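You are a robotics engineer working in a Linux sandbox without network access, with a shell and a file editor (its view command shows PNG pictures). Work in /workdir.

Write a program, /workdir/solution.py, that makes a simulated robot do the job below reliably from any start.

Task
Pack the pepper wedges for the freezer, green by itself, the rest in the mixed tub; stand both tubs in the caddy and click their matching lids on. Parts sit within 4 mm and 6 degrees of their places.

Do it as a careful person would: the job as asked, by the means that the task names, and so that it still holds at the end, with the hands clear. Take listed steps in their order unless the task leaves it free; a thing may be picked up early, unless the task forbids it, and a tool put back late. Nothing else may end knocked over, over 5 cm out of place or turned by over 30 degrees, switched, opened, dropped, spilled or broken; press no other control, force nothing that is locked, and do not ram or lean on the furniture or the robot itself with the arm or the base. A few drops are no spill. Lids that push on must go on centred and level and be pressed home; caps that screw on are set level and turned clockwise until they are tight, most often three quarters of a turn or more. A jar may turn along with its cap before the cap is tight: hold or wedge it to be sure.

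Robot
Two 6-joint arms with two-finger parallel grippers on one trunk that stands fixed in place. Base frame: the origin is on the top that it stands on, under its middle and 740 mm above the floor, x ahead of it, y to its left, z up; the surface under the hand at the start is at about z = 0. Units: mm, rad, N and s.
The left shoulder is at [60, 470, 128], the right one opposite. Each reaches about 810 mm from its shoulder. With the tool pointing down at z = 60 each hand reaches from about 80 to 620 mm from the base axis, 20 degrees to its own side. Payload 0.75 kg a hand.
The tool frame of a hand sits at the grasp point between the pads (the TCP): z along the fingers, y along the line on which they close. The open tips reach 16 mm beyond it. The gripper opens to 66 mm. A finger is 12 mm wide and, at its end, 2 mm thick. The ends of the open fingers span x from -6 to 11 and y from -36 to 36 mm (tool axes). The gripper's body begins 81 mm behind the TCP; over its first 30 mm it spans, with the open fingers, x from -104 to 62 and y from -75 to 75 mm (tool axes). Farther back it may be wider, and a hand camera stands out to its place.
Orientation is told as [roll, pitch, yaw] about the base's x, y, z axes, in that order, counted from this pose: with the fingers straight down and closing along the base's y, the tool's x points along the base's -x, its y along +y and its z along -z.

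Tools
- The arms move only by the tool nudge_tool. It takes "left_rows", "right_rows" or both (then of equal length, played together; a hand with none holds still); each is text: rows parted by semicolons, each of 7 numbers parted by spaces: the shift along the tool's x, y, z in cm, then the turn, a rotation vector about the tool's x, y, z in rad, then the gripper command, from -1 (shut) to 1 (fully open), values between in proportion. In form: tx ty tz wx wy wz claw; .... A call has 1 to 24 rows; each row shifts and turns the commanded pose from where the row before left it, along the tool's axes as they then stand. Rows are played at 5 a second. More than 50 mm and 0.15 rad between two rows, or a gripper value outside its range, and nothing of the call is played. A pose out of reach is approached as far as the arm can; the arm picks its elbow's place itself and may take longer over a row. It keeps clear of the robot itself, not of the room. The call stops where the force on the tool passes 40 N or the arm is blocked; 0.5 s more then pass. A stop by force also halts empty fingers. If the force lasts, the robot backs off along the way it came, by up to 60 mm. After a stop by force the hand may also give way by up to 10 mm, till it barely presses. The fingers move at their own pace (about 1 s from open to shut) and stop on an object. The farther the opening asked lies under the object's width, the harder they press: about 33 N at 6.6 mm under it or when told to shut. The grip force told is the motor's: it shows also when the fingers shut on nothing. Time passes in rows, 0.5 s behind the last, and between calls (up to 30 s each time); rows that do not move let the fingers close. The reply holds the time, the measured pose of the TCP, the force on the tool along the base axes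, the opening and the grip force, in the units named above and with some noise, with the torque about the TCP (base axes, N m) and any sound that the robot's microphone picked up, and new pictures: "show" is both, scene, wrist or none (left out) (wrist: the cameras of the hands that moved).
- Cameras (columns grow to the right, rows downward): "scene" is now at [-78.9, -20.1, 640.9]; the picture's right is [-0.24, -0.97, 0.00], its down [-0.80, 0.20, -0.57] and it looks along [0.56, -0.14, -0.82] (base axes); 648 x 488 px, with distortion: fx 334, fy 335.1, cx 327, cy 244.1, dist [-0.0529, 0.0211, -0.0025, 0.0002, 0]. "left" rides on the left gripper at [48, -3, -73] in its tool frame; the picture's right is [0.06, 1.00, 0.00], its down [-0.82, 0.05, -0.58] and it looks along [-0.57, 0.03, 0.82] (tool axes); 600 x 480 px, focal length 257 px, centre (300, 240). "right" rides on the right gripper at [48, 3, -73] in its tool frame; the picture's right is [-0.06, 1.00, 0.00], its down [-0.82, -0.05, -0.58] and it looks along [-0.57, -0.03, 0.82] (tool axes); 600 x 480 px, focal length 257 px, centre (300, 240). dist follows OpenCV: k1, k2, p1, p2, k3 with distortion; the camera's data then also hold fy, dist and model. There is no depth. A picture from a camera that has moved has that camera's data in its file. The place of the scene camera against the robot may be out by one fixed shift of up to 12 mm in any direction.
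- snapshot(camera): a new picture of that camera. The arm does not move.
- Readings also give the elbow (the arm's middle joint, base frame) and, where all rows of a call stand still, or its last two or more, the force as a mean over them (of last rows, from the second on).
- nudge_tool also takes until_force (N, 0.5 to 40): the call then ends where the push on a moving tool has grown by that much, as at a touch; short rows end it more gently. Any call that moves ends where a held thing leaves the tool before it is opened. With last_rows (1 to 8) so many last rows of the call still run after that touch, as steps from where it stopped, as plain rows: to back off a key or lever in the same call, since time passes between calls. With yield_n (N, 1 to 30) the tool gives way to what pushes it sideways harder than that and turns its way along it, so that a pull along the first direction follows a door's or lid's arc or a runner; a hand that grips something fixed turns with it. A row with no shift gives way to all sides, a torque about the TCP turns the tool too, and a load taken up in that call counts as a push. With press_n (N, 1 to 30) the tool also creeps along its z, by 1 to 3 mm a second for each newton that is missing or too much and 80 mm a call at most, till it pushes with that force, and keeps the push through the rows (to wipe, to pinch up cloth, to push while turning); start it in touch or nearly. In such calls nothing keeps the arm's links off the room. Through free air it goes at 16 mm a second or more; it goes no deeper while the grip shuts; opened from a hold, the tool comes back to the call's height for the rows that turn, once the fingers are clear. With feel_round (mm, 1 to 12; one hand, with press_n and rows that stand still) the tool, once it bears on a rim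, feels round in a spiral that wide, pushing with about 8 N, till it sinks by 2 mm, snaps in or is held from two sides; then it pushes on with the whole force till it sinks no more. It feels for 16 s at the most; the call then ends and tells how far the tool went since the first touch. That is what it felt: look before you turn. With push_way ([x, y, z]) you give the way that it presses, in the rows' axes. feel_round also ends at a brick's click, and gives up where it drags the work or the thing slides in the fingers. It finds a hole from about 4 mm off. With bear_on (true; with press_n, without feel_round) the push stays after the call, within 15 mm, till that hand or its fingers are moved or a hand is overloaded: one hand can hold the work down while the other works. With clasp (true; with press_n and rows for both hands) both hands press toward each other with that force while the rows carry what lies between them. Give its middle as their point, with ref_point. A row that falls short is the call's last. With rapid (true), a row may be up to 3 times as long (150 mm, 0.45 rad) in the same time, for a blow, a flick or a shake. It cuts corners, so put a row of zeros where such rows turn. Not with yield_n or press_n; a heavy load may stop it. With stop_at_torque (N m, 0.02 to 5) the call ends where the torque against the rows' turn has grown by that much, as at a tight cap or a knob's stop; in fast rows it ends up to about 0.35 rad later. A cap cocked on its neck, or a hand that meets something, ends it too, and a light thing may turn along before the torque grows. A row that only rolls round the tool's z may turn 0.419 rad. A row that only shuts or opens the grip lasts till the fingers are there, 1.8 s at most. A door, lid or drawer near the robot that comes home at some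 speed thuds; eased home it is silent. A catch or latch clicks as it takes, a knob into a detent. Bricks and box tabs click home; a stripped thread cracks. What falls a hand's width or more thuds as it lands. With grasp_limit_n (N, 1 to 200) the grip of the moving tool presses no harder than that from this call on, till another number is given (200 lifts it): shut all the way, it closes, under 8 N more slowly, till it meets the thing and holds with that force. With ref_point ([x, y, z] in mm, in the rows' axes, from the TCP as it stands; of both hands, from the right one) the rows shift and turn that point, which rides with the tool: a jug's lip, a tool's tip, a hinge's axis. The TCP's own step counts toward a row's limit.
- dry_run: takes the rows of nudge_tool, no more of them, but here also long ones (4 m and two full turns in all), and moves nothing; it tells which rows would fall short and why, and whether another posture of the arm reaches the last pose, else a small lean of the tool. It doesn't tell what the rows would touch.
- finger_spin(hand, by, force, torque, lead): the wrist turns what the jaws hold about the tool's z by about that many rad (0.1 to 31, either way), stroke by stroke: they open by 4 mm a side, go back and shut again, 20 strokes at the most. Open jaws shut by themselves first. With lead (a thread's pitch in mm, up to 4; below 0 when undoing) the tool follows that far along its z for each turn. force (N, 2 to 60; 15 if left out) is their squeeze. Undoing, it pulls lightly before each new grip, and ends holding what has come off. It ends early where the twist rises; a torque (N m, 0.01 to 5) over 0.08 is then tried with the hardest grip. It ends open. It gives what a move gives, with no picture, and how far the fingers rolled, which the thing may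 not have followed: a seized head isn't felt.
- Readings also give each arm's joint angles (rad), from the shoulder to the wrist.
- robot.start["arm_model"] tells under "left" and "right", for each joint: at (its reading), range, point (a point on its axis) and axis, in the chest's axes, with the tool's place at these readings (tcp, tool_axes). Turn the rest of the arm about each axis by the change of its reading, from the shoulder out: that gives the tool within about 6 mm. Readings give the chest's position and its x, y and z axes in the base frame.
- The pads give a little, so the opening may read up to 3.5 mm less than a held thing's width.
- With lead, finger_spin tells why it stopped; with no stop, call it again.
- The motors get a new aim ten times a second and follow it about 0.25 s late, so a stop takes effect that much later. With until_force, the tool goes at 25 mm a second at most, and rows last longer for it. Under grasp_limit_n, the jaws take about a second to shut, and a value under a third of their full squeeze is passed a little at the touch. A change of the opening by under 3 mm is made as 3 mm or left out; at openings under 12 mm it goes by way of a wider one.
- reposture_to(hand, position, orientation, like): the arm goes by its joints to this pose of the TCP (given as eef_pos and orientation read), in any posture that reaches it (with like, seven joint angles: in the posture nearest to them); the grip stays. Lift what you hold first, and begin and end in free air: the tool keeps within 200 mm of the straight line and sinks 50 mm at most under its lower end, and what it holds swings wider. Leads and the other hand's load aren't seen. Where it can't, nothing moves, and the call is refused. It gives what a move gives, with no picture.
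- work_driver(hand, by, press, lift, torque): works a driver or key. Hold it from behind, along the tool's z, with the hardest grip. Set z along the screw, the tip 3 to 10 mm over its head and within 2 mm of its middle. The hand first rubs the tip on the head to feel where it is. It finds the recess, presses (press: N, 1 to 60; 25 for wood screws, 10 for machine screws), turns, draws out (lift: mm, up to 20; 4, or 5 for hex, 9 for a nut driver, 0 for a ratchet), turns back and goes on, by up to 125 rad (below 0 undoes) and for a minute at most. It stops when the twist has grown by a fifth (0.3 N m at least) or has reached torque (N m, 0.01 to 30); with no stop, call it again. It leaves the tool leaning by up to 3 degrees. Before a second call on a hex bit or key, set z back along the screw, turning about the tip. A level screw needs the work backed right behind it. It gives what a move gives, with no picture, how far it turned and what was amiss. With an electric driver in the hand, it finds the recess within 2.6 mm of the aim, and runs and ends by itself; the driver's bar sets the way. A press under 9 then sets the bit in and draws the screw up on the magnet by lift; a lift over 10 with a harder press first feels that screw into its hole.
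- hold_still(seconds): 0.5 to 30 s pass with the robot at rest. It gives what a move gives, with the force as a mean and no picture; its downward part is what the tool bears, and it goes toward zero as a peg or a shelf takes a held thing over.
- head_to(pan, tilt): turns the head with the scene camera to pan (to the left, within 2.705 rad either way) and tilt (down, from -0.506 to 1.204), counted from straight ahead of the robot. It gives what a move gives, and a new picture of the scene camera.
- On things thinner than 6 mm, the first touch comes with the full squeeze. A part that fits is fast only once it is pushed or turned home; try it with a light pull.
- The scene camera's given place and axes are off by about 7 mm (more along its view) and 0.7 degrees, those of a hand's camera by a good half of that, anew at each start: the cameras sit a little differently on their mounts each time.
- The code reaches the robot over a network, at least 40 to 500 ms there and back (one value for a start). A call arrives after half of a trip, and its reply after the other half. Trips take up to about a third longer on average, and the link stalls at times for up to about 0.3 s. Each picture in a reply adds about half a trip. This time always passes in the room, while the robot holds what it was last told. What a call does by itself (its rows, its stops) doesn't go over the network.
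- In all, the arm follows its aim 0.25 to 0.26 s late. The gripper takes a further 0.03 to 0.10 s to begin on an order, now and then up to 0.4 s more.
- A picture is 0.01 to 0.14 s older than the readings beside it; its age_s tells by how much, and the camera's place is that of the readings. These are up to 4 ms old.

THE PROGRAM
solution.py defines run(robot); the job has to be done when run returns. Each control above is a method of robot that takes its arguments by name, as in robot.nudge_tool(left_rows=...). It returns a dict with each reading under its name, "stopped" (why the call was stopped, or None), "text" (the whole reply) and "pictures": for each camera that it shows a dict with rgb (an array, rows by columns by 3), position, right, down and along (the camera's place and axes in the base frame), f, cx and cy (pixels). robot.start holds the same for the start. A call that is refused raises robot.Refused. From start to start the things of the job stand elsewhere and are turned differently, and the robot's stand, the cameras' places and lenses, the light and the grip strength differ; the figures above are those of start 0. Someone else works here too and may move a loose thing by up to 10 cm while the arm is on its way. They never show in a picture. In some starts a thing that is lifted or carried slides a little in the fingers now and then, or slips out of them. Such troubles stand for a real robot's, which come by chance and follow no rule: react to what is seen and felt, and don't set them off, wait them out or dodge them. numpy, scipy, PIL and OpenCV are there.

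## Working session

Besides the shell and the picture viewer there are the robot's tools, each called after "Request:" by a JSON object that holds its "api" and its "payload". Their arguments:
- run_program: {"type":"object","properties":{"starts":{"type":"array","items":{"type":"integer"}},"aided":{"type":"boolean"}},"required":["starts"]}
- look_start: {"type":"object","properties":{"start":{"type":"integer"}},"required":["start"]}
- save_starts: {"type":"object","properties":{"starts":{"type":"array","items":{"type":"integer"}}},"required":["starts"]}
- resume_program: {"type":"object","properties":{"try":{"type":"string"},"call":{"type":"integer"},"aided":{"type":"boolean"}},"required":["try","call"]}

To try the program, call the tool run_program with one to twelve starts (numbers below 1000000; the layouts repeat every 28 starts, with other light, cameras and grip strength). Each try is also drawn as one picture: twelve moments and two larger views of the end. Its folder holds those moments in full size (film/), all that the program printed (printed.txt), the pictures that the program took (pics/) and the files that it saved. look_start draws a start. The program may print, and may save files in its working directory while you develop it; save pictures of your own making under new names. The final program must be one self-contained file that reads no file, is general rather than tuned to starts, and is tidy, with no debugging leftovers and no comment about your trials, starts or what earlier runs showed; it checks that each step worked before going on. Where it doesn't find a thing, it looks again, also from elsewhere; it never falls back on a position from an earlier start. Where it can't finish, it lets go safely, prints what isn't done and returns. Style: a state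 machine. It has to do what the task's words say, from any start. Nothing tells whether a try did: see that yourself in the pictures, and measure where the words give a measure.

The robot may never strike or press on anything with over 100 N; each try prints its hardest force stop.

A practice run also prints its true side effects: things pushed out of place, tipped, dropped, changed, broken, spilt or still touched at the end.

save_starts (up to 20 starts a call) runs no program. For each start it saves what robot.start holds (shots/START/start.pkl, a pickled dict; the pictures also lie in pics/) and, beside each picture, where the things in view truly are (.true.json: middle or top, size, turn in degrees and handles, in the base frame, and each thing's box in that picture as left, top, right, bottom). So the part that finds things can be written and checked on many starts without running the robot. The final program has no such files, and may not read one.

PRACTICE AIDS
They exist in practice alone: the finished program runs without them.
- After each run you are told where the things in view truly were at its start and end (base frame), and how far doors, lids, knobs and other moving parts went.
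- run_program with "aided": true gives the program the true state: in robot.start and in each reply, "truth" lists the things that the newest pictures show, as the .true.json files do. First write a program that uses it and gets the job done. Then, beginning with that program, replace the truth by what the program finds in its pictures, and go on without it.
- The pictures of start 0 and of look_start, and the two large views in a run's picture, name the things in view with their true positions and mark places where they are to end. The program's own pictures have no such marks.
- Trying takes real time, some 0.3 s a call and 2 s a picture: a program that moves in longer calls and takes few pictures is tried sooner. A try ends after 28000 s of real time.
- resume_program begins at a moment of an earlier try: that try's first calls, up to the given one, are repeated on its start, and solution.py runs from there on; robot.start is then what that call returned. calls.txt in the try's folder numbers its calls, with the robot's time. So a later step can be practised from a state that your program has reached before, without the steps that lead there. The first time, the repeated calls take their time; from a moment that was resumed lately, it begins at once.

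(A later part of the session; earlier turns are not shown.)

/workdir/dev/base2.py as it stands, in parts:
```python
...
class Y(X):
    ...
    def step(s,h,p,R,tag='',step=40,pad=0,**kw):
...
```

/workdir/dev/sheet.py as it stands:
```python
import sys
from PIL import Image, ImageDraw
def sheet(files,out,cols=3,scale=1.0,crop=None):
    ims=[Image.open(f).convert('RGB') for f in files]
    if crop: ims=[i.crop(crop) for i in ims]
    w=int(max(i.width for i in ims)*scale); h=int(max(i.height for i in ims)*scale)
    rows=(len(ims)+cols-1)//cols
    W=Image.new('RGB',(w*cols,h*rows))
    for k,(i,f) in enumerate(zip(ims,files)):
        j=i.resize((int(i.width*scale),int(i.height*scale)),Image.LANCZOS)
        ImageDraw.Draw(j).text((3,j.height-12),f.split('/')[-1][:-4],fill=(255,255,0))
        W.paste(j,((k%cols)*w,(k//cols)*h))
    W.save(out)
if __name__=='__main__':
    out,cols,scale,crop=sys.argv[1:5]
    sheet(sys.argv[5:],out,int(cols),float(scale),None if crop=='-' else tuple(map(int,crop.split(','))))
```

Request:
{"api": "run_program", "payload": {"starts": [0], "aided": true}}

```text
start 0: the program ran to its end; ended at 88 s after 90 calls; force stops 0; side effects: none; picture: runs/007_start0/film.png
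truly, at the start (base frame, mm): freezer caddy middle [166.0, -111.0, 11.0], turned 180.0 degrees; green pepper tub middle [156.0, -266.0, 27.0], turned 61.0 degrees; mixed pepper tub middle [327.0, -264.0, 27.0], turned -104.0 degrees; green pepper wedge middle [204.0, 3.0, 12.0], turned -147.0 degrees; green pepper wedge middle [309.0, 240.0, 8.0], turned -129.0 degrees; green pepper wedge middle [392.0, 49.0, 18.0], turned -97.0 degrees; red pepper wedge middle [156.0, 138.0, 8.0], turned 143.0 degrees; orange pepper wedge middle [254.0, 31.0, 18.0], turned -43.0 degrees; yellow pepper wedge middle [401.0, 95.0, 18.0], turned 5.0 degrees; tub lid middle [437.0, -400.0, 13.0], turned -174.0 degrees; tub lid middle [235.0, -458.0, 13.0], turned -26.0 degrees; small white chopping board middle [313.0, 80.0, 5.0], turned -78.0 degrees; leaflet middle [572.0, -102.0, 133.0], turned -92.0 degrees; rice ball middle [393.0, 329.0, 23.0], turned 50.0 degrees; rice ball middle [323.0, 339.0, 23.0], turned -20.0 degrees; rice ball middle [253.0, 329.0, 23.0], turned -90.0 degrees
truly, at the end (base frame, mm): freezer caddy middle [167.0, -114.0, 11.0], turned 180.0 degrees; green pepper tub middle [156.0, -266.0, 27.0], turned 61.0 degrees; mixed pepper tub middle [225.0, -117.0, 31.0], turned -95.0 degrees; green pepper wedge middle [204.0, 3.0, 12.0], turned -147.0 degrees; green pepper wedge middle [309.0, 240.0, 8.0], turned -129.0 degrees; green pepper wedge middle [392.0, 49.0, 18.0], turned -97.0 degrees; red pepper wedge middle [156.0, 138.0, 8.0], turned 143.0 degrees; orange pepper wedge middle [254.0, 31.0, 18.0], turned -43.0 degrees; yellow pepper wedge middle [401.0, 95.0, 18.0], turned 5.0 degrees; tub lid middle [437.0, -400.0, 13.0], turned -174.0 degrees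; tub lid middle [225.0, -117.0, 65.0], turned 2.0 degrees; rice ball middle [253.0, 329.0, 23.0], turned -90.0 degrees; rice ball middle [323.0, 339.0, 23.0], turned -20.0 degrees; oblong plate middle [323.0, 334.0, 6.0], turned -90.0 degrees; small white chopping board middle [313.0, 80.0, 5.0], turned -78.0 degrees; rice ball middle [393.0, 329.0, 23.0], turned 50.0 degrees
115.0, 94.7]
right_orientation: [-0.007, 0.004, 0.0]
right_force: [-3.4, -7.9, -4.6]
right_torque: [0.29, -0.2, 0.02]
right_gripper_width: 11.8
right_gripper_force: 32.5
right_joint angles: [1.136, 0.194, 0.0, 1.777, 0.002, 1.18, 1.134]
right_elbow: [109.1, -364.9, 411.0]
right joints allow a turn about the tool's z of: [1.92, -4.189]
chest position: [0.2, 0.0, 128.0]
chest axes: [[1.0, 0.0, 0.0], [0.0, 1.0, 0.0], [0.0, 0.0, 1.0]]
head pan, tilt: [-0.244, 0.962]
stopped in row 2 (right hand): the force on the tool changed by as much as was asked; the commanded pose now lies on the row's line, as far along as the tool got
{'name': 'tub lid', 'centre': [223.0, -112.0, 76.0], 'size': [106.0, 106.0, 26.0], 'yaw': 2.0, 'tilt': 1, 'foot_top_z': [62.0, 90.0], 'handles': [[223.0, -112.0, 81.0]]}
5 [225.4, -112.2, 84.4] [-0.7, -0.4, 8.9] None [('stopped', None), ('t', 70.6)]
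{'name': 'tub lid', 'centre': [224.0, -109.0, 66.0], 'size': [106.0, 106.0, 26.0], 'yaw': 2.0, 'tilt': 1, 'foot_top_z': [52.0, 79.0], 'handles': [[224.0, -109.0, 71.0]]}
10 [225.6, -112.0, 84.2] [0.6, 1.0, 16.7] None [('stopped', None), ('t', 73.7)]
{'name': 'tub lid', 'centre': [224.0, -109.0, 66.0], 'size': [106.0, 106.0, 26.0], 'yaw': 2.0, 'tilt': 0, 'foot_top_z': [52.0, 79.0], 'handles': [[224.0, -109.0, 71.0]]}
15 [226.1, -111.8, 83.2] [0.8, -1.1, 19.6] None [('stopped', None), ('t', 76.8), ('heard', 'snap')]
{'name': 'tub lid', 'centre': [225.0, -108.0, 65.0], 'size': [106.0, 106.0, 26.0], 'yaw': 2.0, 'tilt': 0, 'foot_top_z': [52.0, 77.0], 'handles': [[225.0, -108.0, 70.0]]}
20 [226.3, -111.2, 83.1] [0.4, -0.3, 24.4] None [('stopped', None), ('t', 79.9)]
{'name': 'tub lid', 'centre': [225.0, -107.0, 64.0], 'size': [106.0, 106.0, 26.0], 'yaw': 2.0, 'tilt': 0, 'foot_top_z': [52.0, 77.0], 'handles': [[225.0, -107.0, 70.0]]}
28 [227.4, -109.5, 82.8] [0.7, 0.1, 32.9] None [('stopped', None), ('t', 83.0)]
{'name': 'tub lid', 'centre': [226.0, -106.0, 64.0], 'size': [106.0, 106.0, 26.0], 'yaw': 2.0, 'tilt': 0, 'foot_top_z': [51.0, 77.0], 'handles': [[226.0, -106.0, 70.0]]}
 jaw 39.1 0.2 None
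up right t 88.0 tgt [ 226. -112.  150.] ['13.4/2.3', '1.6/0.3', '2.7/0.2', '0.5/0.4'] F [4.6, 11.5, -0.3] w 39.8 None
    green pepper tub [156.0, -266.0, 27.0] 61.0 0 [0.0, 54.0]
    mixed pepper tub [225.0, -117.0, 31.0] -95.0 0 [4.0, 58.0]
    tub lid [437.0, -400.0, 13.0] -174.0 0 [0.0, 26.0]
    tub lid [225.0, -117.0, 65.0] 2.0 0 [52.0, 78.0]
    freezer caddy [167.0, -114.0, 11.0] 180.0 0 [0.0, 22.0]
```

```bash
cd /workdir; grep -v -E '^(left_|right_|chest|head|right joints|t:)' runs/007_start0/printed.txt | cut -c1-200 | head -44; P=runs/007_start0/pics; python3 dev/sheet.py tmp/a.png 4 0.8 - $(ls $P/*.png | tail -n +4 | sed -n '2,4p;6,7p;9,12p;17,18p;24p')
```

```text
park left t 2.0 tgt [200 250 200] ['4.0/0.5'] F [7.3, -7.9, 5.5] w 66.0 None
 jaw 36.0 0.1 None
above right t 7.3 tgt [ 327. -317.  108.] ['2.7/0.2', '1.8/0.4', '2.3/0.4', '1.3/0.3'] F [-3.4, -1.9, -6.6] w 36.0 None
above right t 8.2 tgt [ 327. -317.  108.] ['0.6/0.3'] F [12.0, 6.3, -0.5] w 36.0 None
at right t 11.4 tgt [ 327. -311.   48.] ['1.5/0.3', '1.7/0.4', '1.5/0.2'] F [5.7, 4.1, -6.2] w 36.0 None
 jaw 1.9 33.0 None
    mixed pepper tub [321.0, -263.0, 28.0] -97.0 1 [0.0, 56.0]
lift right t 14.6 tgt [ 327. -311.  108.] ['1.4/0.3'] F [1.6, 1.5, -9.1] w 1.9 None
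    mixed pepper tub [322.0, -266.0, 87.0] -98.0 1 [59.0, 115.0]
show right t 18.7 tgt [ 300 -150  170] ['3.8/0.6', '2.0/0.4', '2.6/0.2', '1.6/0.2'] F [12.1, 11.1, 2.4] w 1.9 None
    mixed pepper tub [296.0, -103.0, 149.0] -98.0 1 [120.0, 177.0]
side left t 24.1 tgt [300  50 175] ['3.9/0.4', '2.8/0.5'] F [8.9, -11.5, -2.8] w 66.0 None
    mixed pepper tub [295.0, -103.0, 149.0] -98.0 1 [121.0, 178.0]
park left t 28.6 tgt [200 250 200] ['4.1/0.7'] F [-1.5, -0.3, -8.6] w 66.0 None
over right t 30.6 tgt [ 223. -158.   90.] ['3.0/0.4', '1.3/0.3'] F [0.3, -2.5, 4.3] w 1.9 None
    mixed pepper tub [218.0, -110.0, 70.0] -97.0 2 [41.0, 100.0]
over right t 33.0 tgt [ 228. -159.   90.] ['2.1/0.3', '1.5/0.6', '1.2/0.4'] F [2.1, 2.2, -7.0] w 1.9 None
    mixed pepper tub [224.0, -109.0, 70.0] -97.0 2 [41.0, 99.0]
in right t 37.0 tgt [ 227. -161.   65.] ['2.2/0.3', '1.8/0.5', '1.9/0.2', '0.6/0.1'] F [-0.1, 0.8, -9.8] w 1.9 None
stopped in row 1 (right hand): the force on the tool changed by as much as was asked; the commanded pose now lies on the row's line, as far along as the tool got
    mixed pepper tub [222.0, -110.0, 46.0] -98.0 2 [17.0, 76.0]
 jaw 19.9 0.1 None
    mixed pepper tub [224.0, -110.0, 31.0] -96.0 0 [4.0, 58.0]
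up right t 40.5 tgt [ 227. -167.  130.] ['3.8/1.3'] F [0.4, 1.8, -7.7] w 19.9 None
    mixed pepper tub [224.0, -110.0, 31.0] -96.0 0 [4.0, 58.0]
    freezer caddy [166.0, -111.0, 11.0] 180.0 0 [0.0, 22.0]
 jaw 39.8 0.1 None
lid right t 44.2 tgt [ 235. -458.  130.] ['7.5/1.7'] F [11.2, 1.0, 1.1] w 39.8 None
lid right t 46.8 tgt [ 235. -458.   60.] ['2.9/0.9', '2.0/0.2', '0.4/0.3'] F [1.5, 1.5, -10.3] w 39.8 None
lid right t 47.9 tgt [ 235. -458.  130.] ['2.7/0.1'] F [2.5, -1.0, -7.7] w 39.8 None
lid right t 51.2 tgt [ 235. -458.   60.] ['3.3/0.2', '3.3/0.8', '1.5/0.2', '0.8/0.3'] F [3.4, 1.5, -9.7] w 39.8 None
lid right t 54.3 tgt [ 235. -458.   30.] ['1.8/0.2', '1.7/0.4', '0.8/0.4'] F [12.8, 2.9, -4.0] w 39.8 None
 jaw 11.8 33.1 None
lid right t 56.8 tgt [ 235. -458.  120.] ['0.5/0.6'] F [2.1, -0.4, -8.1] w 11.8 None
over right t 61.7 tgt [ 224. -110.  100.] ['7.0/1.4', '5.3/0.7', '2.4/0.3', '1.7/0.2'] F [5.8, 13.0, -1.8] w 11.8 None
{'name': 'tub lid', 'centre': [222.0, -106.0, 80.0], 'size': [106.0, 106.0, 26.0], 'yaw': 2.0, 'tilt': 1, 'foot_top_z': [67.0, 94.0], 'handles': [[222.0, -106.0, 85.0]]}
over right t 62.6 tgt [ 226. -114.  100.] ['1.4/0.1'] F [7.0, 14.5, -0.2] w 11.8 None
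{'name': 'tub lid', 'centre': [224.0, -112.0, 82.0], 'size': [106.0, 106.0, 26.0], 'yaw': 2.0, 'tilt': 1, 'foot_top_z': [68.0, 95.0], 'handles': [[224.0, -112.0, 87.0]]}
over right t 65.9 tgt [ 226. -112.  100.] ['2.6/0.4', '1.3/0.2', '0.9/0.3', '1.8/0.2'] F [6.4, 15.7, 0.3] w 11.8 None
{'name': 'tub lid', 'centre': [225.0, -109.0, 80.0], 'size': [106.0, 106.0, 26.0], 'yaw': 2.0, 'tilt': 1, 'foot_top_z': [66.0, 93.0], 'handles': [[225.0, -109.0, 85.0]]}
stopped in row 2 (right hand): the force on the tool changed by as much as was asked; the commanded pose now lies on the row's line, as far along as the tool got
{'name': 'tub lid', 'centre': [223.0, -112.0, 76.0], 'size': [106.0, 106.0, 26.0], 'yaw': 2.0, 'tilt': 1, 'foot_top_z': [62.0, 90.0], 'handles': [[223.0, -112.0, 81.0]]}
5 [225.4, -112.2, 84.4] [-0.7, -0.4, 8.9] None [('stopped', None), ('t', 70.6)]
{'name': 'tub lid', 'centre': [224.0, -109.0, 66.0], 'size': [106.0, 106.0, 26.0], 'yaw': 2.0, 'tilt': 1, 'foot_top_z': [52.0, 79.0], 'handles': [[224.0, -109.0, 71.0]]}
```

View /workdir/tmp/a.png

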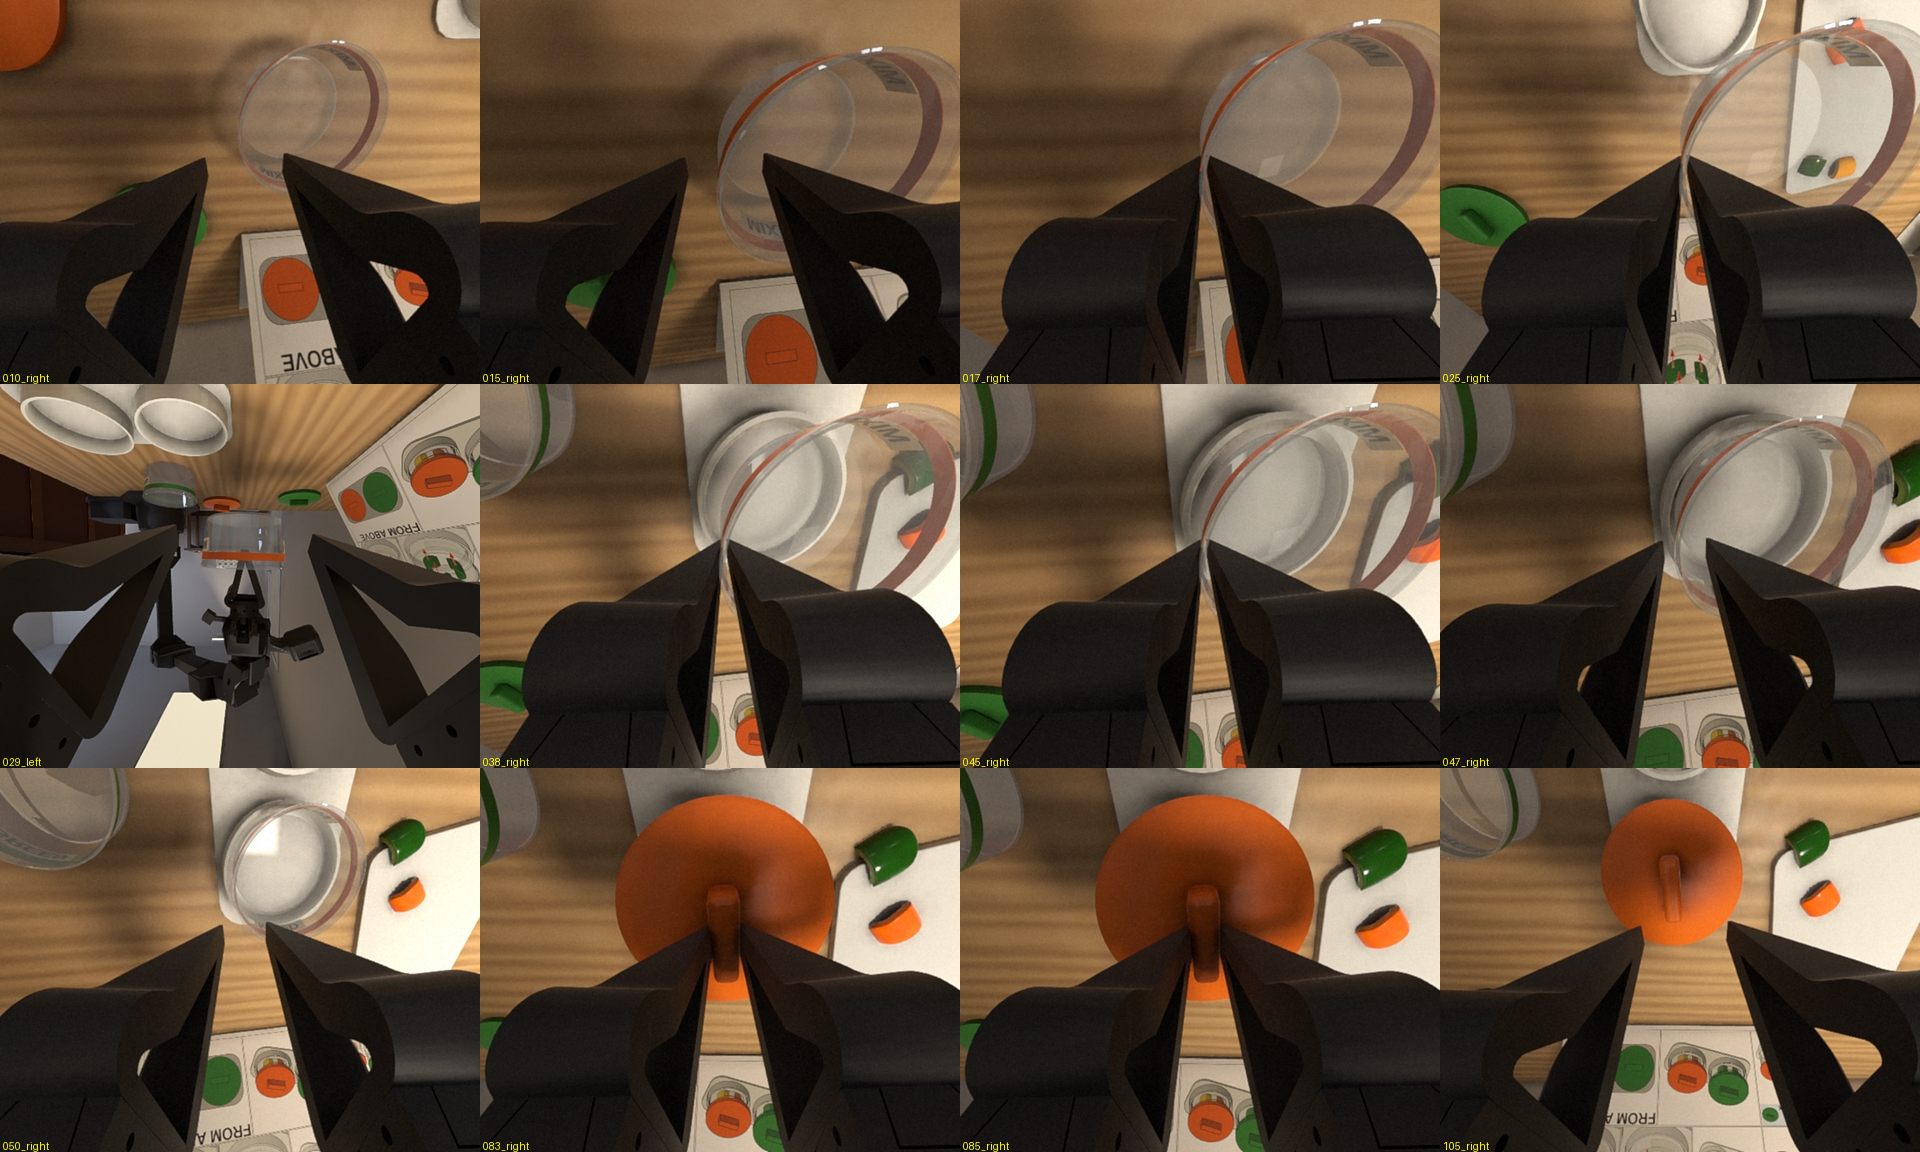

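```bash
cd /workdir
cat > dev/feat.py <<'EOF'
import numpy as np, cv2, sys
from PIL import Image
out=[]
for f in sys.argv[1:]:
    im=np.array(Image.open(f).convert('RGB')).astype(np.float32)[:480,:600] if 'scene' not in f else np.array(Image.open(f).convert('RGB')).astype(np.float32)[:480,48:]
    L=np.log(cv2.GaussianBlur(im,(0,0),.8)+6)
    a=L[...,0]-L[...,1]; b=L[...,0]-L[...,2]; c=L[...,0]-1.9*L[...,1]+.9*L[...,2]
    g=lambda v,lo,hi: cv2.cvtColor(np.clip((v-lo)/(hi-lo)*255,0,255).astype(np.uint8),cv2.COLOR_GRAY2BGR)
    out.append(np.hstack([im[...,::-1].astype(np.uint8),g(b,-.1,1.1),g(c,-.25,.25)])[:380])
cv2.imwrite('tmp/a.png',np.vstack(out))
EOF
python3 dev/feat.py shots/8/pics/000_scene.png shots/10/pics/000_right.png runs/007_start0/pics/010_right.png runs/007_start0/pics/050_right.png
```

```text
(no output)
```

View /workdir/tmp/a.png

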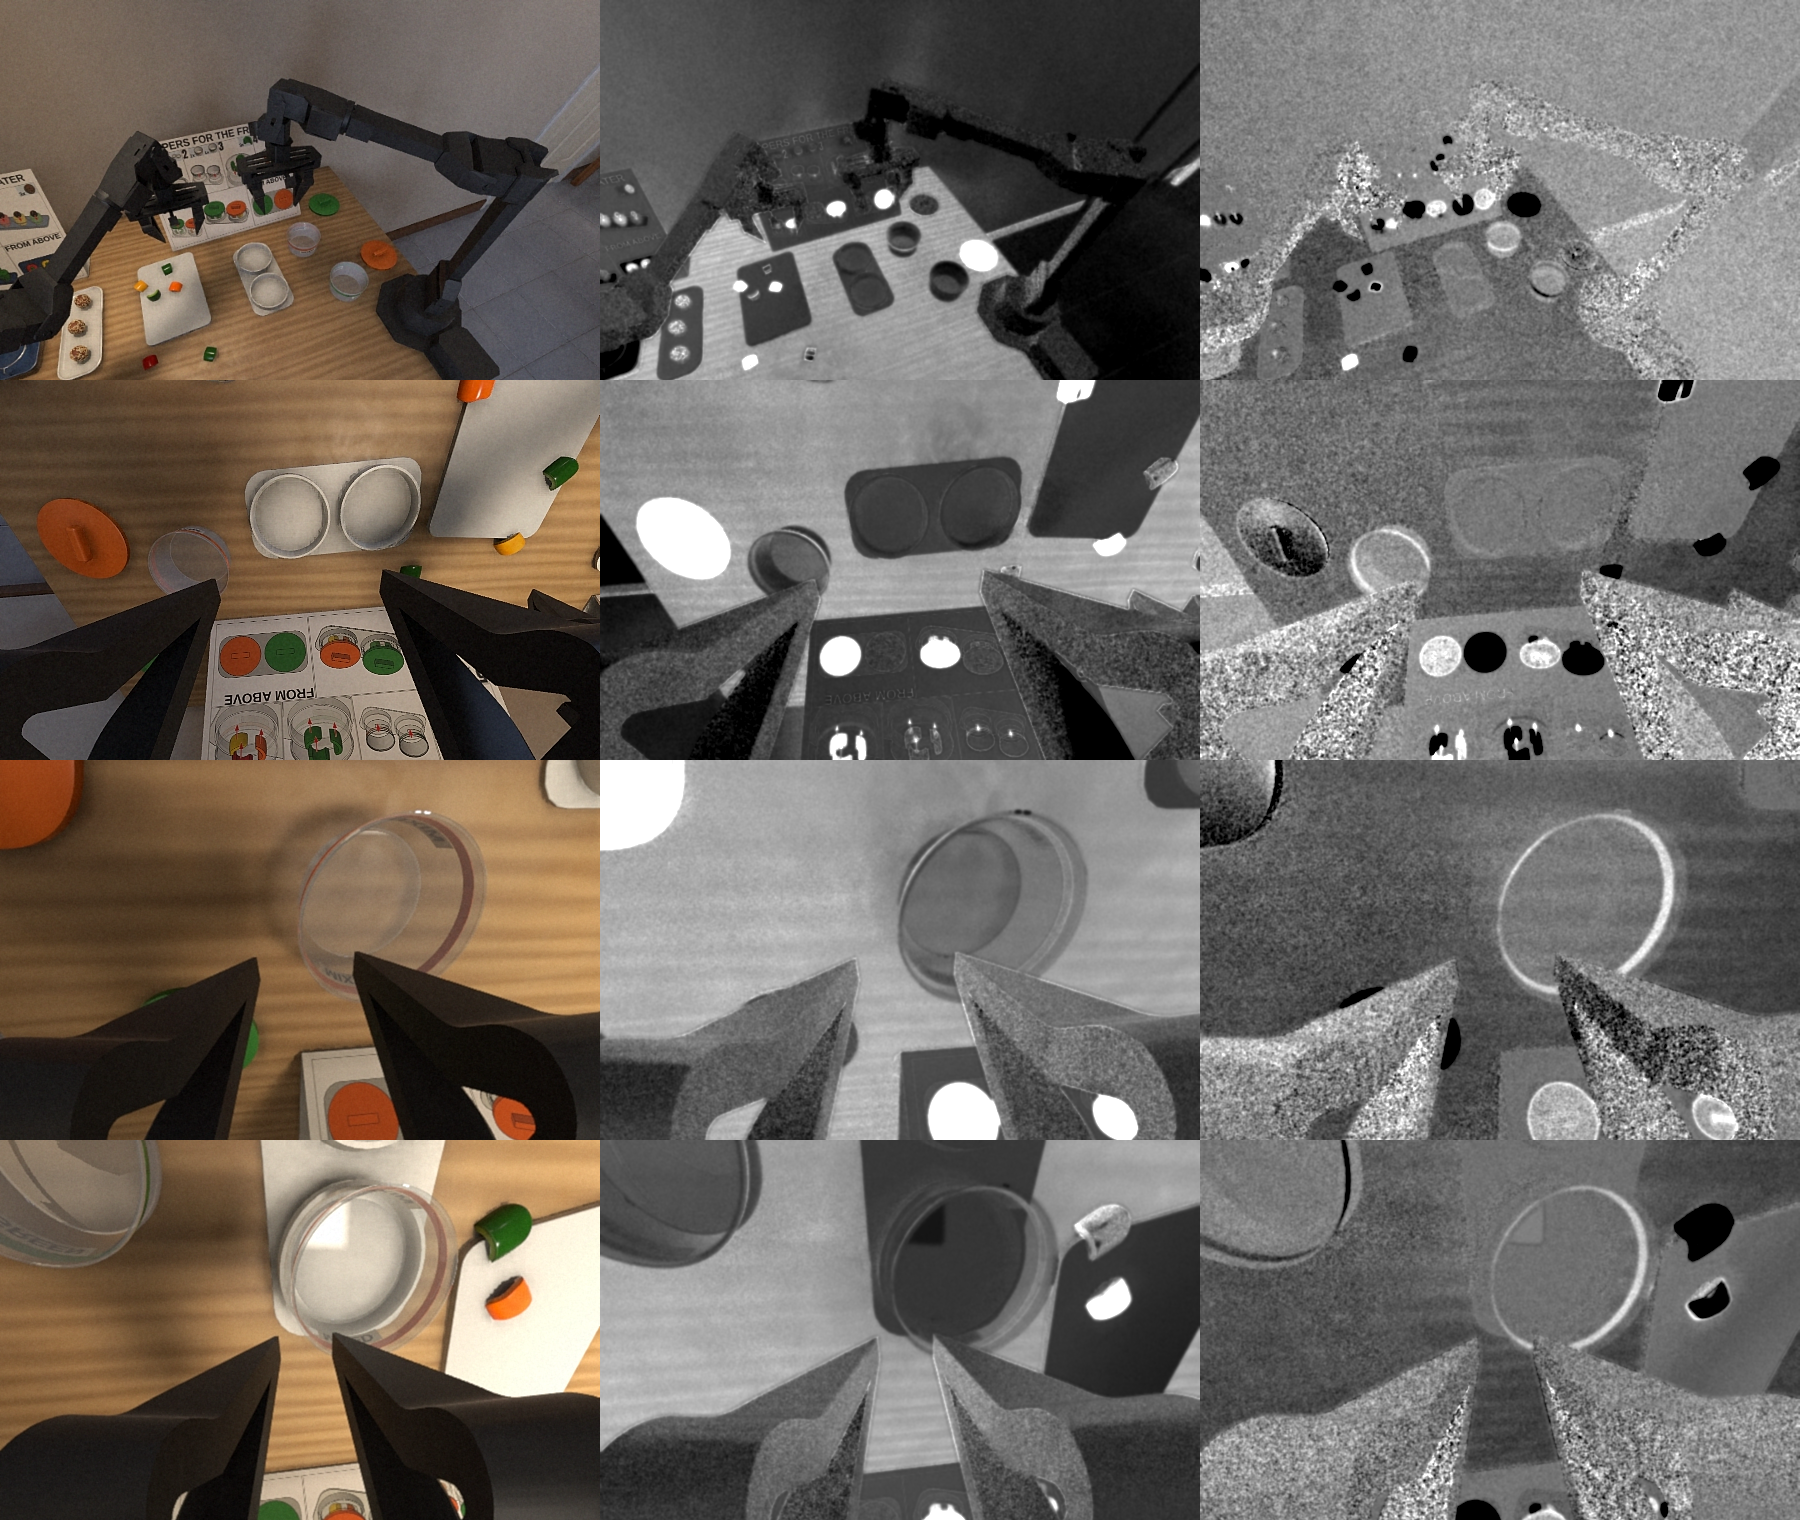

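```bash
cd /workdir
mkdir -p src; cat > src/10_view.py <<'EOF'
# ----------------------------------------------------------------------------- geometry

UP = np.array([0.0, 0.0, 1.0])


def vec(*parts):
    return np.hstack(parts).astype(float)


def unit(v):
    return v / np.maximum(norm(v, axis=-1, keepdims=True), 1e-9)


def turn(rotvec):
    return cv2.Rodrigues(np.asarray(rotvec, float))[0]


def turn_of(matrix):
    return Rotation.from_matrix(matrix).as_rotvec()


def about_z(angle):
    return turn([0, 0, angle])


def heading(angle):
    return np.array([np.cos(angle), np.sin(angle), 0.0])


def bearing(v):
    return np.arctan2(v[1], v[0])


def wrap(angle, period=2 * np.pi):
    return (angle + period / 2) % period - period / 2


def apart(a, b):
    """Level distance between places."""
    return norm(np.asarray(a)[..., :2] - np.asarray(b)[..., :2], axis=-1)


def swing(a, b):
    """The shortest rotation that takes direction a to direction b."""
    axis = np.cross(unit(a), unit(b))
    return turn(unit(axis) * np.arctan2(norm(axis), unit(a) @ unit(b)))


class Pose:
    """A place p and axes R (as columns)."""

    def __init__(self, p, R=None):
        self.p = np.array(p, float)
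        self.R = np.eye(3) if R is None else np.array(R, float)

    def __mul__(self, other):
        return Pose(self.p + self.R @ other.p, self.R @ other.R)

    def inv(self):
        return Pose(-self.R.T @ self.p, self.R.T)

    def of(self, points):
        return np.asarray(points, float) @ self.R.T + self.p

    def shifted(self, by):
        return Pose(self.p + by, self.R)

    @property
    def yaw(self):
        return bearing(self.R[:, 0])

    @property
    def lean(self):
        return np.arccos(np.clip(abs(self.R[2, 2]), 0, 1))


def standing(xy, z=0.0, yaw=0.0):
    return Pose([xy[0], xy[1], z], about_z(yaw))


# ----------------------------------------------------------------------------- pictures

LIGHT, WARM, TINT = 0, 1, 2


class View:
    """A picture with its camera. Its channels are the logarithms of brightness, of warmth (wood
    against white things) and of tint (red against green), so that shadows do not change a colour."""

    def __init__(self, picture, camera=None):
        axes = np.array([picture["right"], picture["down"], picture["along"]], float).T
        self.camera = camera or Pose(picture["position"], turn(turn_of(axes)))
        self.focal = vec(picture["f"], picture.get("fy", picture["f"]))
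        self.centre = vec(picture["cx"], picture["cy"]) - 0.5
        self.dist = np.array(picture.get("dist", np.zeros(5)), float)
        self.rgb = cv2.GaussianBlur(np.asarray(picture["rgb"], np.float32), (0, 0), 0.7)
        r, g, b = np.moveaxis(np.log(self.rgb + 6), -1, 0)
        self.channels = np.dstack([(r + g + b) / 3, r - b, r - 1.7 * g + 0.7 * b])
        self.clear = np.ones(self.rgb.shape[:2], np.float32)

    def project(self, points):
        c = (np.asarray(points, float) - self.camera.p) @ self.camera.R
        x, y = np.moveaxis(np.clip(c[..., :2] / np.maximum(c[..., 2:], 1.0), -2.2, 2.2), -1, 0)
        k1, k2, p1, p2, k3 = self.dist
        r2 = np.minimum(x * x + y * y, 2.5)
        gain = 1 + r2 * (k1 + r2 * (k2 + r2 * k3))
        u = x * gain + 2 * p1 * x * y + p2 * (r2 + 2 * x * x)
        v = y * gain + 2 * p2 * x * y + p1 * (r2 + 2 * y * y)
        return np.stack([u, v], -1) * self.focal + self.centre

    def rays(self, pixels):
        flat = (np.asarray(pixels, float).reshape(-1, 1, 2) - self.centre) / self.focal
        xy = cv2.undistortPoints(flat, np.eye(3), self.dist)[:, 0]
        return (np.c_[xy, np.ones(len(xy))] @ self.camera.R.T).reshape(np.shape(pixels)[:-1] + (3,))

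    def onto(self, pixels, z):
        """Where the pixels' rays meet the level plane at height z."""
        rays = self.rays(pixels)
        return self.camera.p + rays * (z - self.camera.p[2]) / np.minimum(rays[..., 2:], -1e-3)

    @staticmethod
    def sample(image, pixels):
        grid = np.asarray(pixels, np.float32).reshape(-1, np.shape(pixels)[-2], 2)
        got = cv2.remap(image, grid, None, cv2.INTER_LINEAR, borderMode=cv2.BORDER_REPLICATE)
        return got.reshape(np.shape(pixels)[:-1] + image.shape[2:])

    def shows(self, pixels):
        """Which pixels lie in the picture and are not hidden by the fingers."""
        size = np.array(self.clear.shape[::-1])
        inside = ((pixels > 1) & (pixels < size - 2)).all(-1)
        return inside & (self.sample(self.clear, pixels) > 0.99)


# ----------------------------------------------------------------------------- fitting outlines

def marks(at, along, out, channel, contrast, stripe=False):
    """Rows that tell where a thing shows an edge: its point, direction and outward side, and by
    about how much a channel rises outward. A stripe stands out from at - out to at + out."""
    rows = np.zeros((len(at), 12))
    rows[:, :3], rows[:, 3:6], rows[:, 6:9] = at, along, out
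    rows[:, 9:] = channel, contrast, stripe
    return rows


def circle(count):
    angle = (np.arange(count) + 0.5) * 2 * np.pi / count
    radial = np.c_[np.cos(angle), np.sin(angle), np.zeros(count)]
    return radial, np.cross(UP, radial)


def responses(view, pose, rows, reach):
    """How well each mark matches the picture at each half-pixel shift across it."""
    at, out = pose.of(rows[:, :3]), rows[:, 6:9] @ pose.R.T
    pixels = view.project(at)
    along = unit(view.project(at + 0.5 * rows[:, 3:6] @ pose.R.T) - pixels)
    across = np.c_[along[:, 1], -along[:, 0]]
    width = ((view.project(at + out) - pixels) * across).sum(1)
    across *= np.where(width < 0, -1, 1)[:, None]
    shifts = np.arange(-reach, reach + 0.01, 0.5)
    index = np.arange(len(rows)), slice(None), rows[:, 9].astype(int)

    def level(offset):
        line = pixels[:, None] + (shifts + offset[:, None])[..., None] * across[:, None]
        return sum(view.sample(view.channels, line + k * along[:, None])[index] for k in (-1.5, 0, 1.5)) / 3

    stripe = rows[:, 11] > 0
    edge = np.where(stripe, np.maximum(np.abs(width), 1.0), 0)
    rise = level(edge + 1.1) - level(edge - 1.1)
    if stripe.any():
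        fall = level(-edge - 1.1) - level(-edge + 1.1)
        both = -(rise + fall) / 2 / rows[:, 10:11]
        weaker = np.minimum(-rise / rows[:, 10:11], -fall / rows[:, 10:11])
        match = np.where(stripe[:, None], (both + weaker) / 2, rise / rows[:, 10:11])
    else:
        match = rise / rows[:, 10:11]
    room = (edge + 3)[:, None] * across
    shown = view.shows(pixels - room) & view.shows(pixels + room)
    return pixels, across, shifts, match, shown


def find_edges(view, pose, rows, reach):
    """The picture's nearest good edge for each mark: its pixel, its normal and a weight."""
    pixels, across, shifts, match, shown = responses(view, pose, rows, reach)
    peak = np.zeros_like(match, bool)
    peak[:, 1:-1] = (match[:, 1:-1] >= match[:, :-2]) & (match[:, 1:-1] > match[:, 2:])
    merit = np.where(peak, np.tanh(0.7 * match) * (1 - 0.4 * (shifts / reach) ** 2), -1)
    best = np.clip(merit.argmax(1), 1, len(shifts) - 2)
    i = np.arange(len(rows))
    a, b, c = match[i, best - 1], match[i, best], match[i, best + 1]
    shift = shifts[best] + 0.5 * np.clip((c - a) / np.maximum(4 * b - 2 * a - 2 * c, 1e-6), -0.5, 0.5)
    weight = np.where(shown & peak[i, best] & (b > 0.3), np.minimum(b, 1), 0)
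    return pixels + shift[:, None] * across, across, weight, shown


class Fit:
    """A thing's pose as found in a picture, the share of its marks in view, the share of those that
    matched, and the standard errors of its place and of its turn."""

    def __init__(self, pose, shown, matched, errors):
        self.pose, self.shown, self.matched, self.errors = pose, shown, matched, errors

    @property
    def merit(self):
        return self.matched * np.sqrt(self.shown)


def fit_outline(view, shape, guess, slack, reaches=(8, 6, 4, 3, 2, 2)):
    """Moves a shape from the guess till its marks lie on the picture's edges. slack holds how far the
    guess may be out along x, y, z (mm) and about them (rad). shape(eye) gives the marks seen from eye."""
    state, slack = np.zeros(6), np.maximum(np.array(slack, float), 1e-5)

    def posed(s):
        return Pose(guess.p + s[:3], turn(s[3:]) @ guess.R)

    steps = np.diag([0.1, 0.1, 0.1, 1e-3, 1e-3, 1e-3])
    for reach in reaches:
        rows = shape(posed(state).inv().of(view.camera.p))
        edges, across, weight, shown = find_edges(view, posed(state), rows, reach)

        def misses(s):
            return ((view.project(posed(s).of(rows[:, :3])) - edges) * across).sum(1)

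        miss = misses(state)
        slope = np.array([(misses(state + step) - miss) / step.max() for step in steps]).T
        change = np.zeros(6)
        for scale in (0.5, 0.35, 0.25, 0.25):
            trust = weight / (1 + ((miss + slope @ change) / (scale * reach)) ** 2) ** 2
            normal = slope.T @ (slope * trust[:, None]) + np.diag(slack ** -2.0)
            change = -np.linalg.solve(normal, slope.T @ (trust * miss) + state / slack ** 2)
        state = state + change
    matched = (weight * (np.abs(miss + slope @ change) < 1.0)).sum() / max(shown.sum(), 1)
    return Fit(posed(state), shown.mean(), matched, np.sqrt(np.diag(np.linalg.inv(normal))))

EOF
cat > src/00_head.py <<'EOF'
"""Packs pepper wedges into two tubs by colour, stands the tubs in their caddy and clicks the lids on."""
import cv2
import numpy as np
from numpy.linalg import norm
from scipy.spatial.transform import Rotation

EOF
cat > dev/lib.py <<'EOF'
import glob, json, pickle, sys, os
sys.path.insert(0,'/workdir/dev')
from PIL import Image
for _f in sorted(glob.glob('/workdir/src/[0-9]*.py')): exec(compile(open(_f).read(),_f,'exec'))
np.set_printoptions(linewidth=200,suppress=True,precision=2)
def load(path):
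    d=json.load(open(path[:-4]+'.json')); d['rgb']=np.array(Image.open(path).convert('RGB')); return d
def draw(view,items,scale=2,crop=None,text=''):
    im=cv2.resize(np.clip(view.rgb,0,255).astype(np.uint8)[...,::-1],None,fx=scale,fy=scale,interpolation=cv2.INTER_CUBIC).copy()
    for pose,shape in items:
        rows=shape(pose.inv().of(view.camera.p)); e,a,w,s=find_edges(view,pose,rows,2)
        px=view.project(pose.of(rows[:,:3]))
        for p,q,ww,ss in zip(px,e,w,s):
            col=(255,0,0) if not ss else (0,255,0) if ww>0 and norm(p-q)<1 else (0,0,255)
            cv2.circle(im,tuple(np.round((p+.5)*scale-.5).astype(int)),1,col,-1)
    if crop is not None: im=im[int(crop[1]*scale):int(crop[3]*scale),int(crop[0]*scale):int(crop[2]*scale)].copy()
    cv2.putText(im,text,(3,12),0,.45,(0,255,255)); return im
def tile(ims,cols,out='tmp/a.png'):
    h=max(i.shape[0] for i in ims); w=max(i.shape[1] for i in ims); rows=-(-len(ims)//cols)
    W=np.zeros((h*rows,w*cols,3),np.uint8)
    for k,i in enumerate(ims): W[k//cols*h:k//cols*h+i.shape[0],k%cols*w:k%cols*w+i.shape[1]]=i
    cv2.imwrite(out,W)
def bundle(obs,make,g0,slack,iters=6,reach=3):
    """obs: list of [view,pose]; make(g)->shape; fits shape numbers g with the poses."""
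    from scipy.optimize import least_squares
    g=np.array(g0,float)
    for it in range(iters):
        E=[]
        for o in obs:
            o[1]=fit_outline(o[0],make(g),o[1],slack,(reach+2,reach,reach)).pose
            eye=o[1].inv().of(o[0].camera.p); rows=make(g)(eye); E.append((eye,)+find_edges(o[0],o[1],rows,reach if it<iters-2 else 2))
        def res(x):
            out=[]
            for k,(o,(eye,e,a,w,s)) in enumerate(zip(obs,E)):
                d=x[len(g)+6*k:len(g)+6*k+6]; P=Pose(o[1].p+d[:3],turn(d[3:]/100)@o[1].R)
                rows=make(x[:len(g)],g)(eye)
                out.append(((o[0].project(P.of(rows[:,:3]))-e)*a).sum(1)*np.sqrt(w)); out.append(d*.02)
            return np.concatenate(out+[(x[:len(g)]-g0)*.1])
        r=least_squares(res,np.r_[g,np.zeros(6*len(obs))],loss='cauchy',f_scale=.5,max_nfev=12)
        g=r.x[:len(g)].copy()
        for k,o in enumerate(obs):
            d=r.x[len(g)+6*k:len(g)+6*k+6]; o[1]=Pose(o[1].p+d[:3],turn(d[3:]/100)@o[1].R)
        print(g,'rms',np.sqrt(np.mean(np.minimum(r.fun**2,1))).round(3))
    return g
EOF
cat > dev/geo_caddy.py <<'EOF'
from lib import *
def slab(length,width,r,step=6):
    pts=[];nrm=[]
    for k in range(4):
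        Rk=about_z(k*np.pi/2); a,b=(length,width) if k%2==0 else (width,length)
        n=int((width if k%2==0 else length)/step)
        for t in (np.arange(n)+.5)/n*2-1: pts.append(Rk@[a/2,t*(b/2-r),0]); nrm.append(Rk[:,0])
        for t in (.2,.5,.8): h=heading(t*np.pi/2); pts.append(Rk@(vec(a/2-r,b/2-r,0)+r*h)); nrm.append(Rk@h)
    return np.array(pts),np.array(nrm)
def make(g,ref=None):
    ref=g if ref is None else ref
    def shape(eye):
        half,ro,ri,H,rc,hb=g
        rad,tan=circle(60); out=[]
        for s in (-1,1):
            c=vec(s*half,0,H); c0=vec(s*ref[0],0,ref[3])
            out.append(marks(c+ro*rad,tan,rad,LIGHT,-.12)); out.append(marks(c+ri*rad,tan,rad,LIGHT,.12))
            face=(unit(eye-c0-48*rad)*rad).sum(1)
            m=face<-.3; out.append(marks((c+ri*rad+UP*(hb-H))[m],tan[m],rad[m],LIGHT,-.1))
        p,n=slab(226,112,rc); p0,_=slab(226,112,ref[4])
        face=((eye-p0)*n).sum(1)>0; p[:,2]=np.where(face,0,hb)
        top=eye+(p0-eye)*((22-eye[2])/(0-eye[2]))
        m=(np.minimum(apart(top,[57,0]),apart(top,[-57,0]))>54)
        out.append(marks(p[m],np.cross(UP,n[m]),n[m],WARM,.2))
        return np.vstack(out)
    return shape
obs=[]
g0=[55,50,46,22,20,4]
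for f in ['004_start0/pics/022_right','004_start0/pics/026_right','006_start0/pics/084_left','006_start0/pics/087_left','007_start0/pics/029_left']:
    v=View(load('runs/'+f+'.png')); best=None
    for dx in range(-12,13,6):
        for dy in range(-18,19,6):
            ft=fit_outline(v,make(g0),standing([166+dx,-111+dy]),[20,20,10,.05,.05,.05])
            if best is None or ft.merit>best.merit: best=ft
    print(f,best.pose.p,best.matched); obs.append([v,best.pose])
for s in (1,3,4,6,10,15,22):
    v=View(load(f'shots/{s}/pics/000_right.png')); t=[a for a in json.load(open(f'shots/{s}/pics/000_scene.true.json'))['things'] if 'caddy' in a['name']][0]; best=None
    for dx in range(-24,25,8):
        for dy in range(-24,25,8):
            ft=fit_outline(v,make(g0),standing(vec(t['centre'])+[dx,dy,0],0,np.radians(t['yaw'])),[20,20,10,.05,.05,.05])
            if best is None or ft.merit>best.merit: best=ft
    print(s,best.pose.p-t['centre']+[0,0,11],np.degrees(turn_of(best.pose.R@about_z(-np.radians(t['yaw'])))),best.matched,best.shown)
    if best.shown>.7 and best.matched>.4: obs.append([v,best.pose])
g=bundle(obs,make,g0,[20,20,10,.05,.05,.05])
for v,p in obs: print(p.p,np.degrees(p.lean))
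tile([draw(v,[(p,make(g))],1.1,(0,0,600,330)) for v,p in obs[:9]],3)
EOF
python3 dev/geo_caddy.py
```

```text
004_start0/pics/022_right [ 160.77 -111.5     6.68] 0.6091950877909196
004_start0/pics/026_right [ 165.81 -113.37    2.36] 0.48023288897342153
006_start0/pics/084_left [ 174.52 -107.08    2.54] 0.6017520499543731
006_start0/pics/087_left [ 167.71 -106.19    0.99] 0.5911684496836229
007_start0/pics/029_left [ 177.13 -114.72    4.55] 0.3130090662596792
1 [-1.47 -9.6   1.94] [-0.89  2.04 -0.15] 0.5742187992507863 1.0
3 [-24.    16.88  -4.71] [0.47 4.78 3.45] 0.6529047022815104 0.19672131147540983
4 [-7.03  0.67 14.04] [0.75 1.86 1.72] 0.618614828978346 1.0
6 [5.49 1.61 6.61] [ 2.1   1.64 -3.2 ] 0.46146609117992243 0.9140401146131805
10 [  7.33 -26.82   3.98] [-3.08  2.79  0.74] 0.676638406207304 1.0
15 [ 6.55 -1.63  6.74] [ 1.65  2.95 -0.82] 0.6295840506968291 0.4363143631436314
22 [-1.14 12.89  0.23] [-0.04 -0.02 -0.06] 1.0 0.01092896174863388
[56.62 50.46 47.14 18.97 21.02 -0.63] rms 0.42
[57.13 50.82 47.55 20.26 27.33  0.56] rms 0.423
[57.08 50.78 47.51 20.18 29.92  0.58] rms 0.423
[57.06 50.77 47.5  20.17 30.06  0.57] rms 0.423
[57.05 50.75 47.5  20.16 30.08  0.57] rms 0.378
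[57.06 50.75 47.51 20.17 30.06  0.58] rms 0.378
[ 160.76 -112.3     5.36] 2.2989162358917854
[ 164.59 -113.58    5.06] 1.9628888746061537
[ 175.04 -112.03    1.64] 2.9102174142767696
[ 167.73 -110.22   -1.3 ] 3.0512785075901143
[ 173.01 -123.27    1.55] 5.08957176390784
[ 353.82 -118.6    -4.18] 1.6307889413954777
[ 354.01 -119.31    8.28] 1.614223105849934
[ 334.61 -115.53    8.66] 0.880900923919001
[ 331.68 -149.38   -4.69] 3.617943306891504
```

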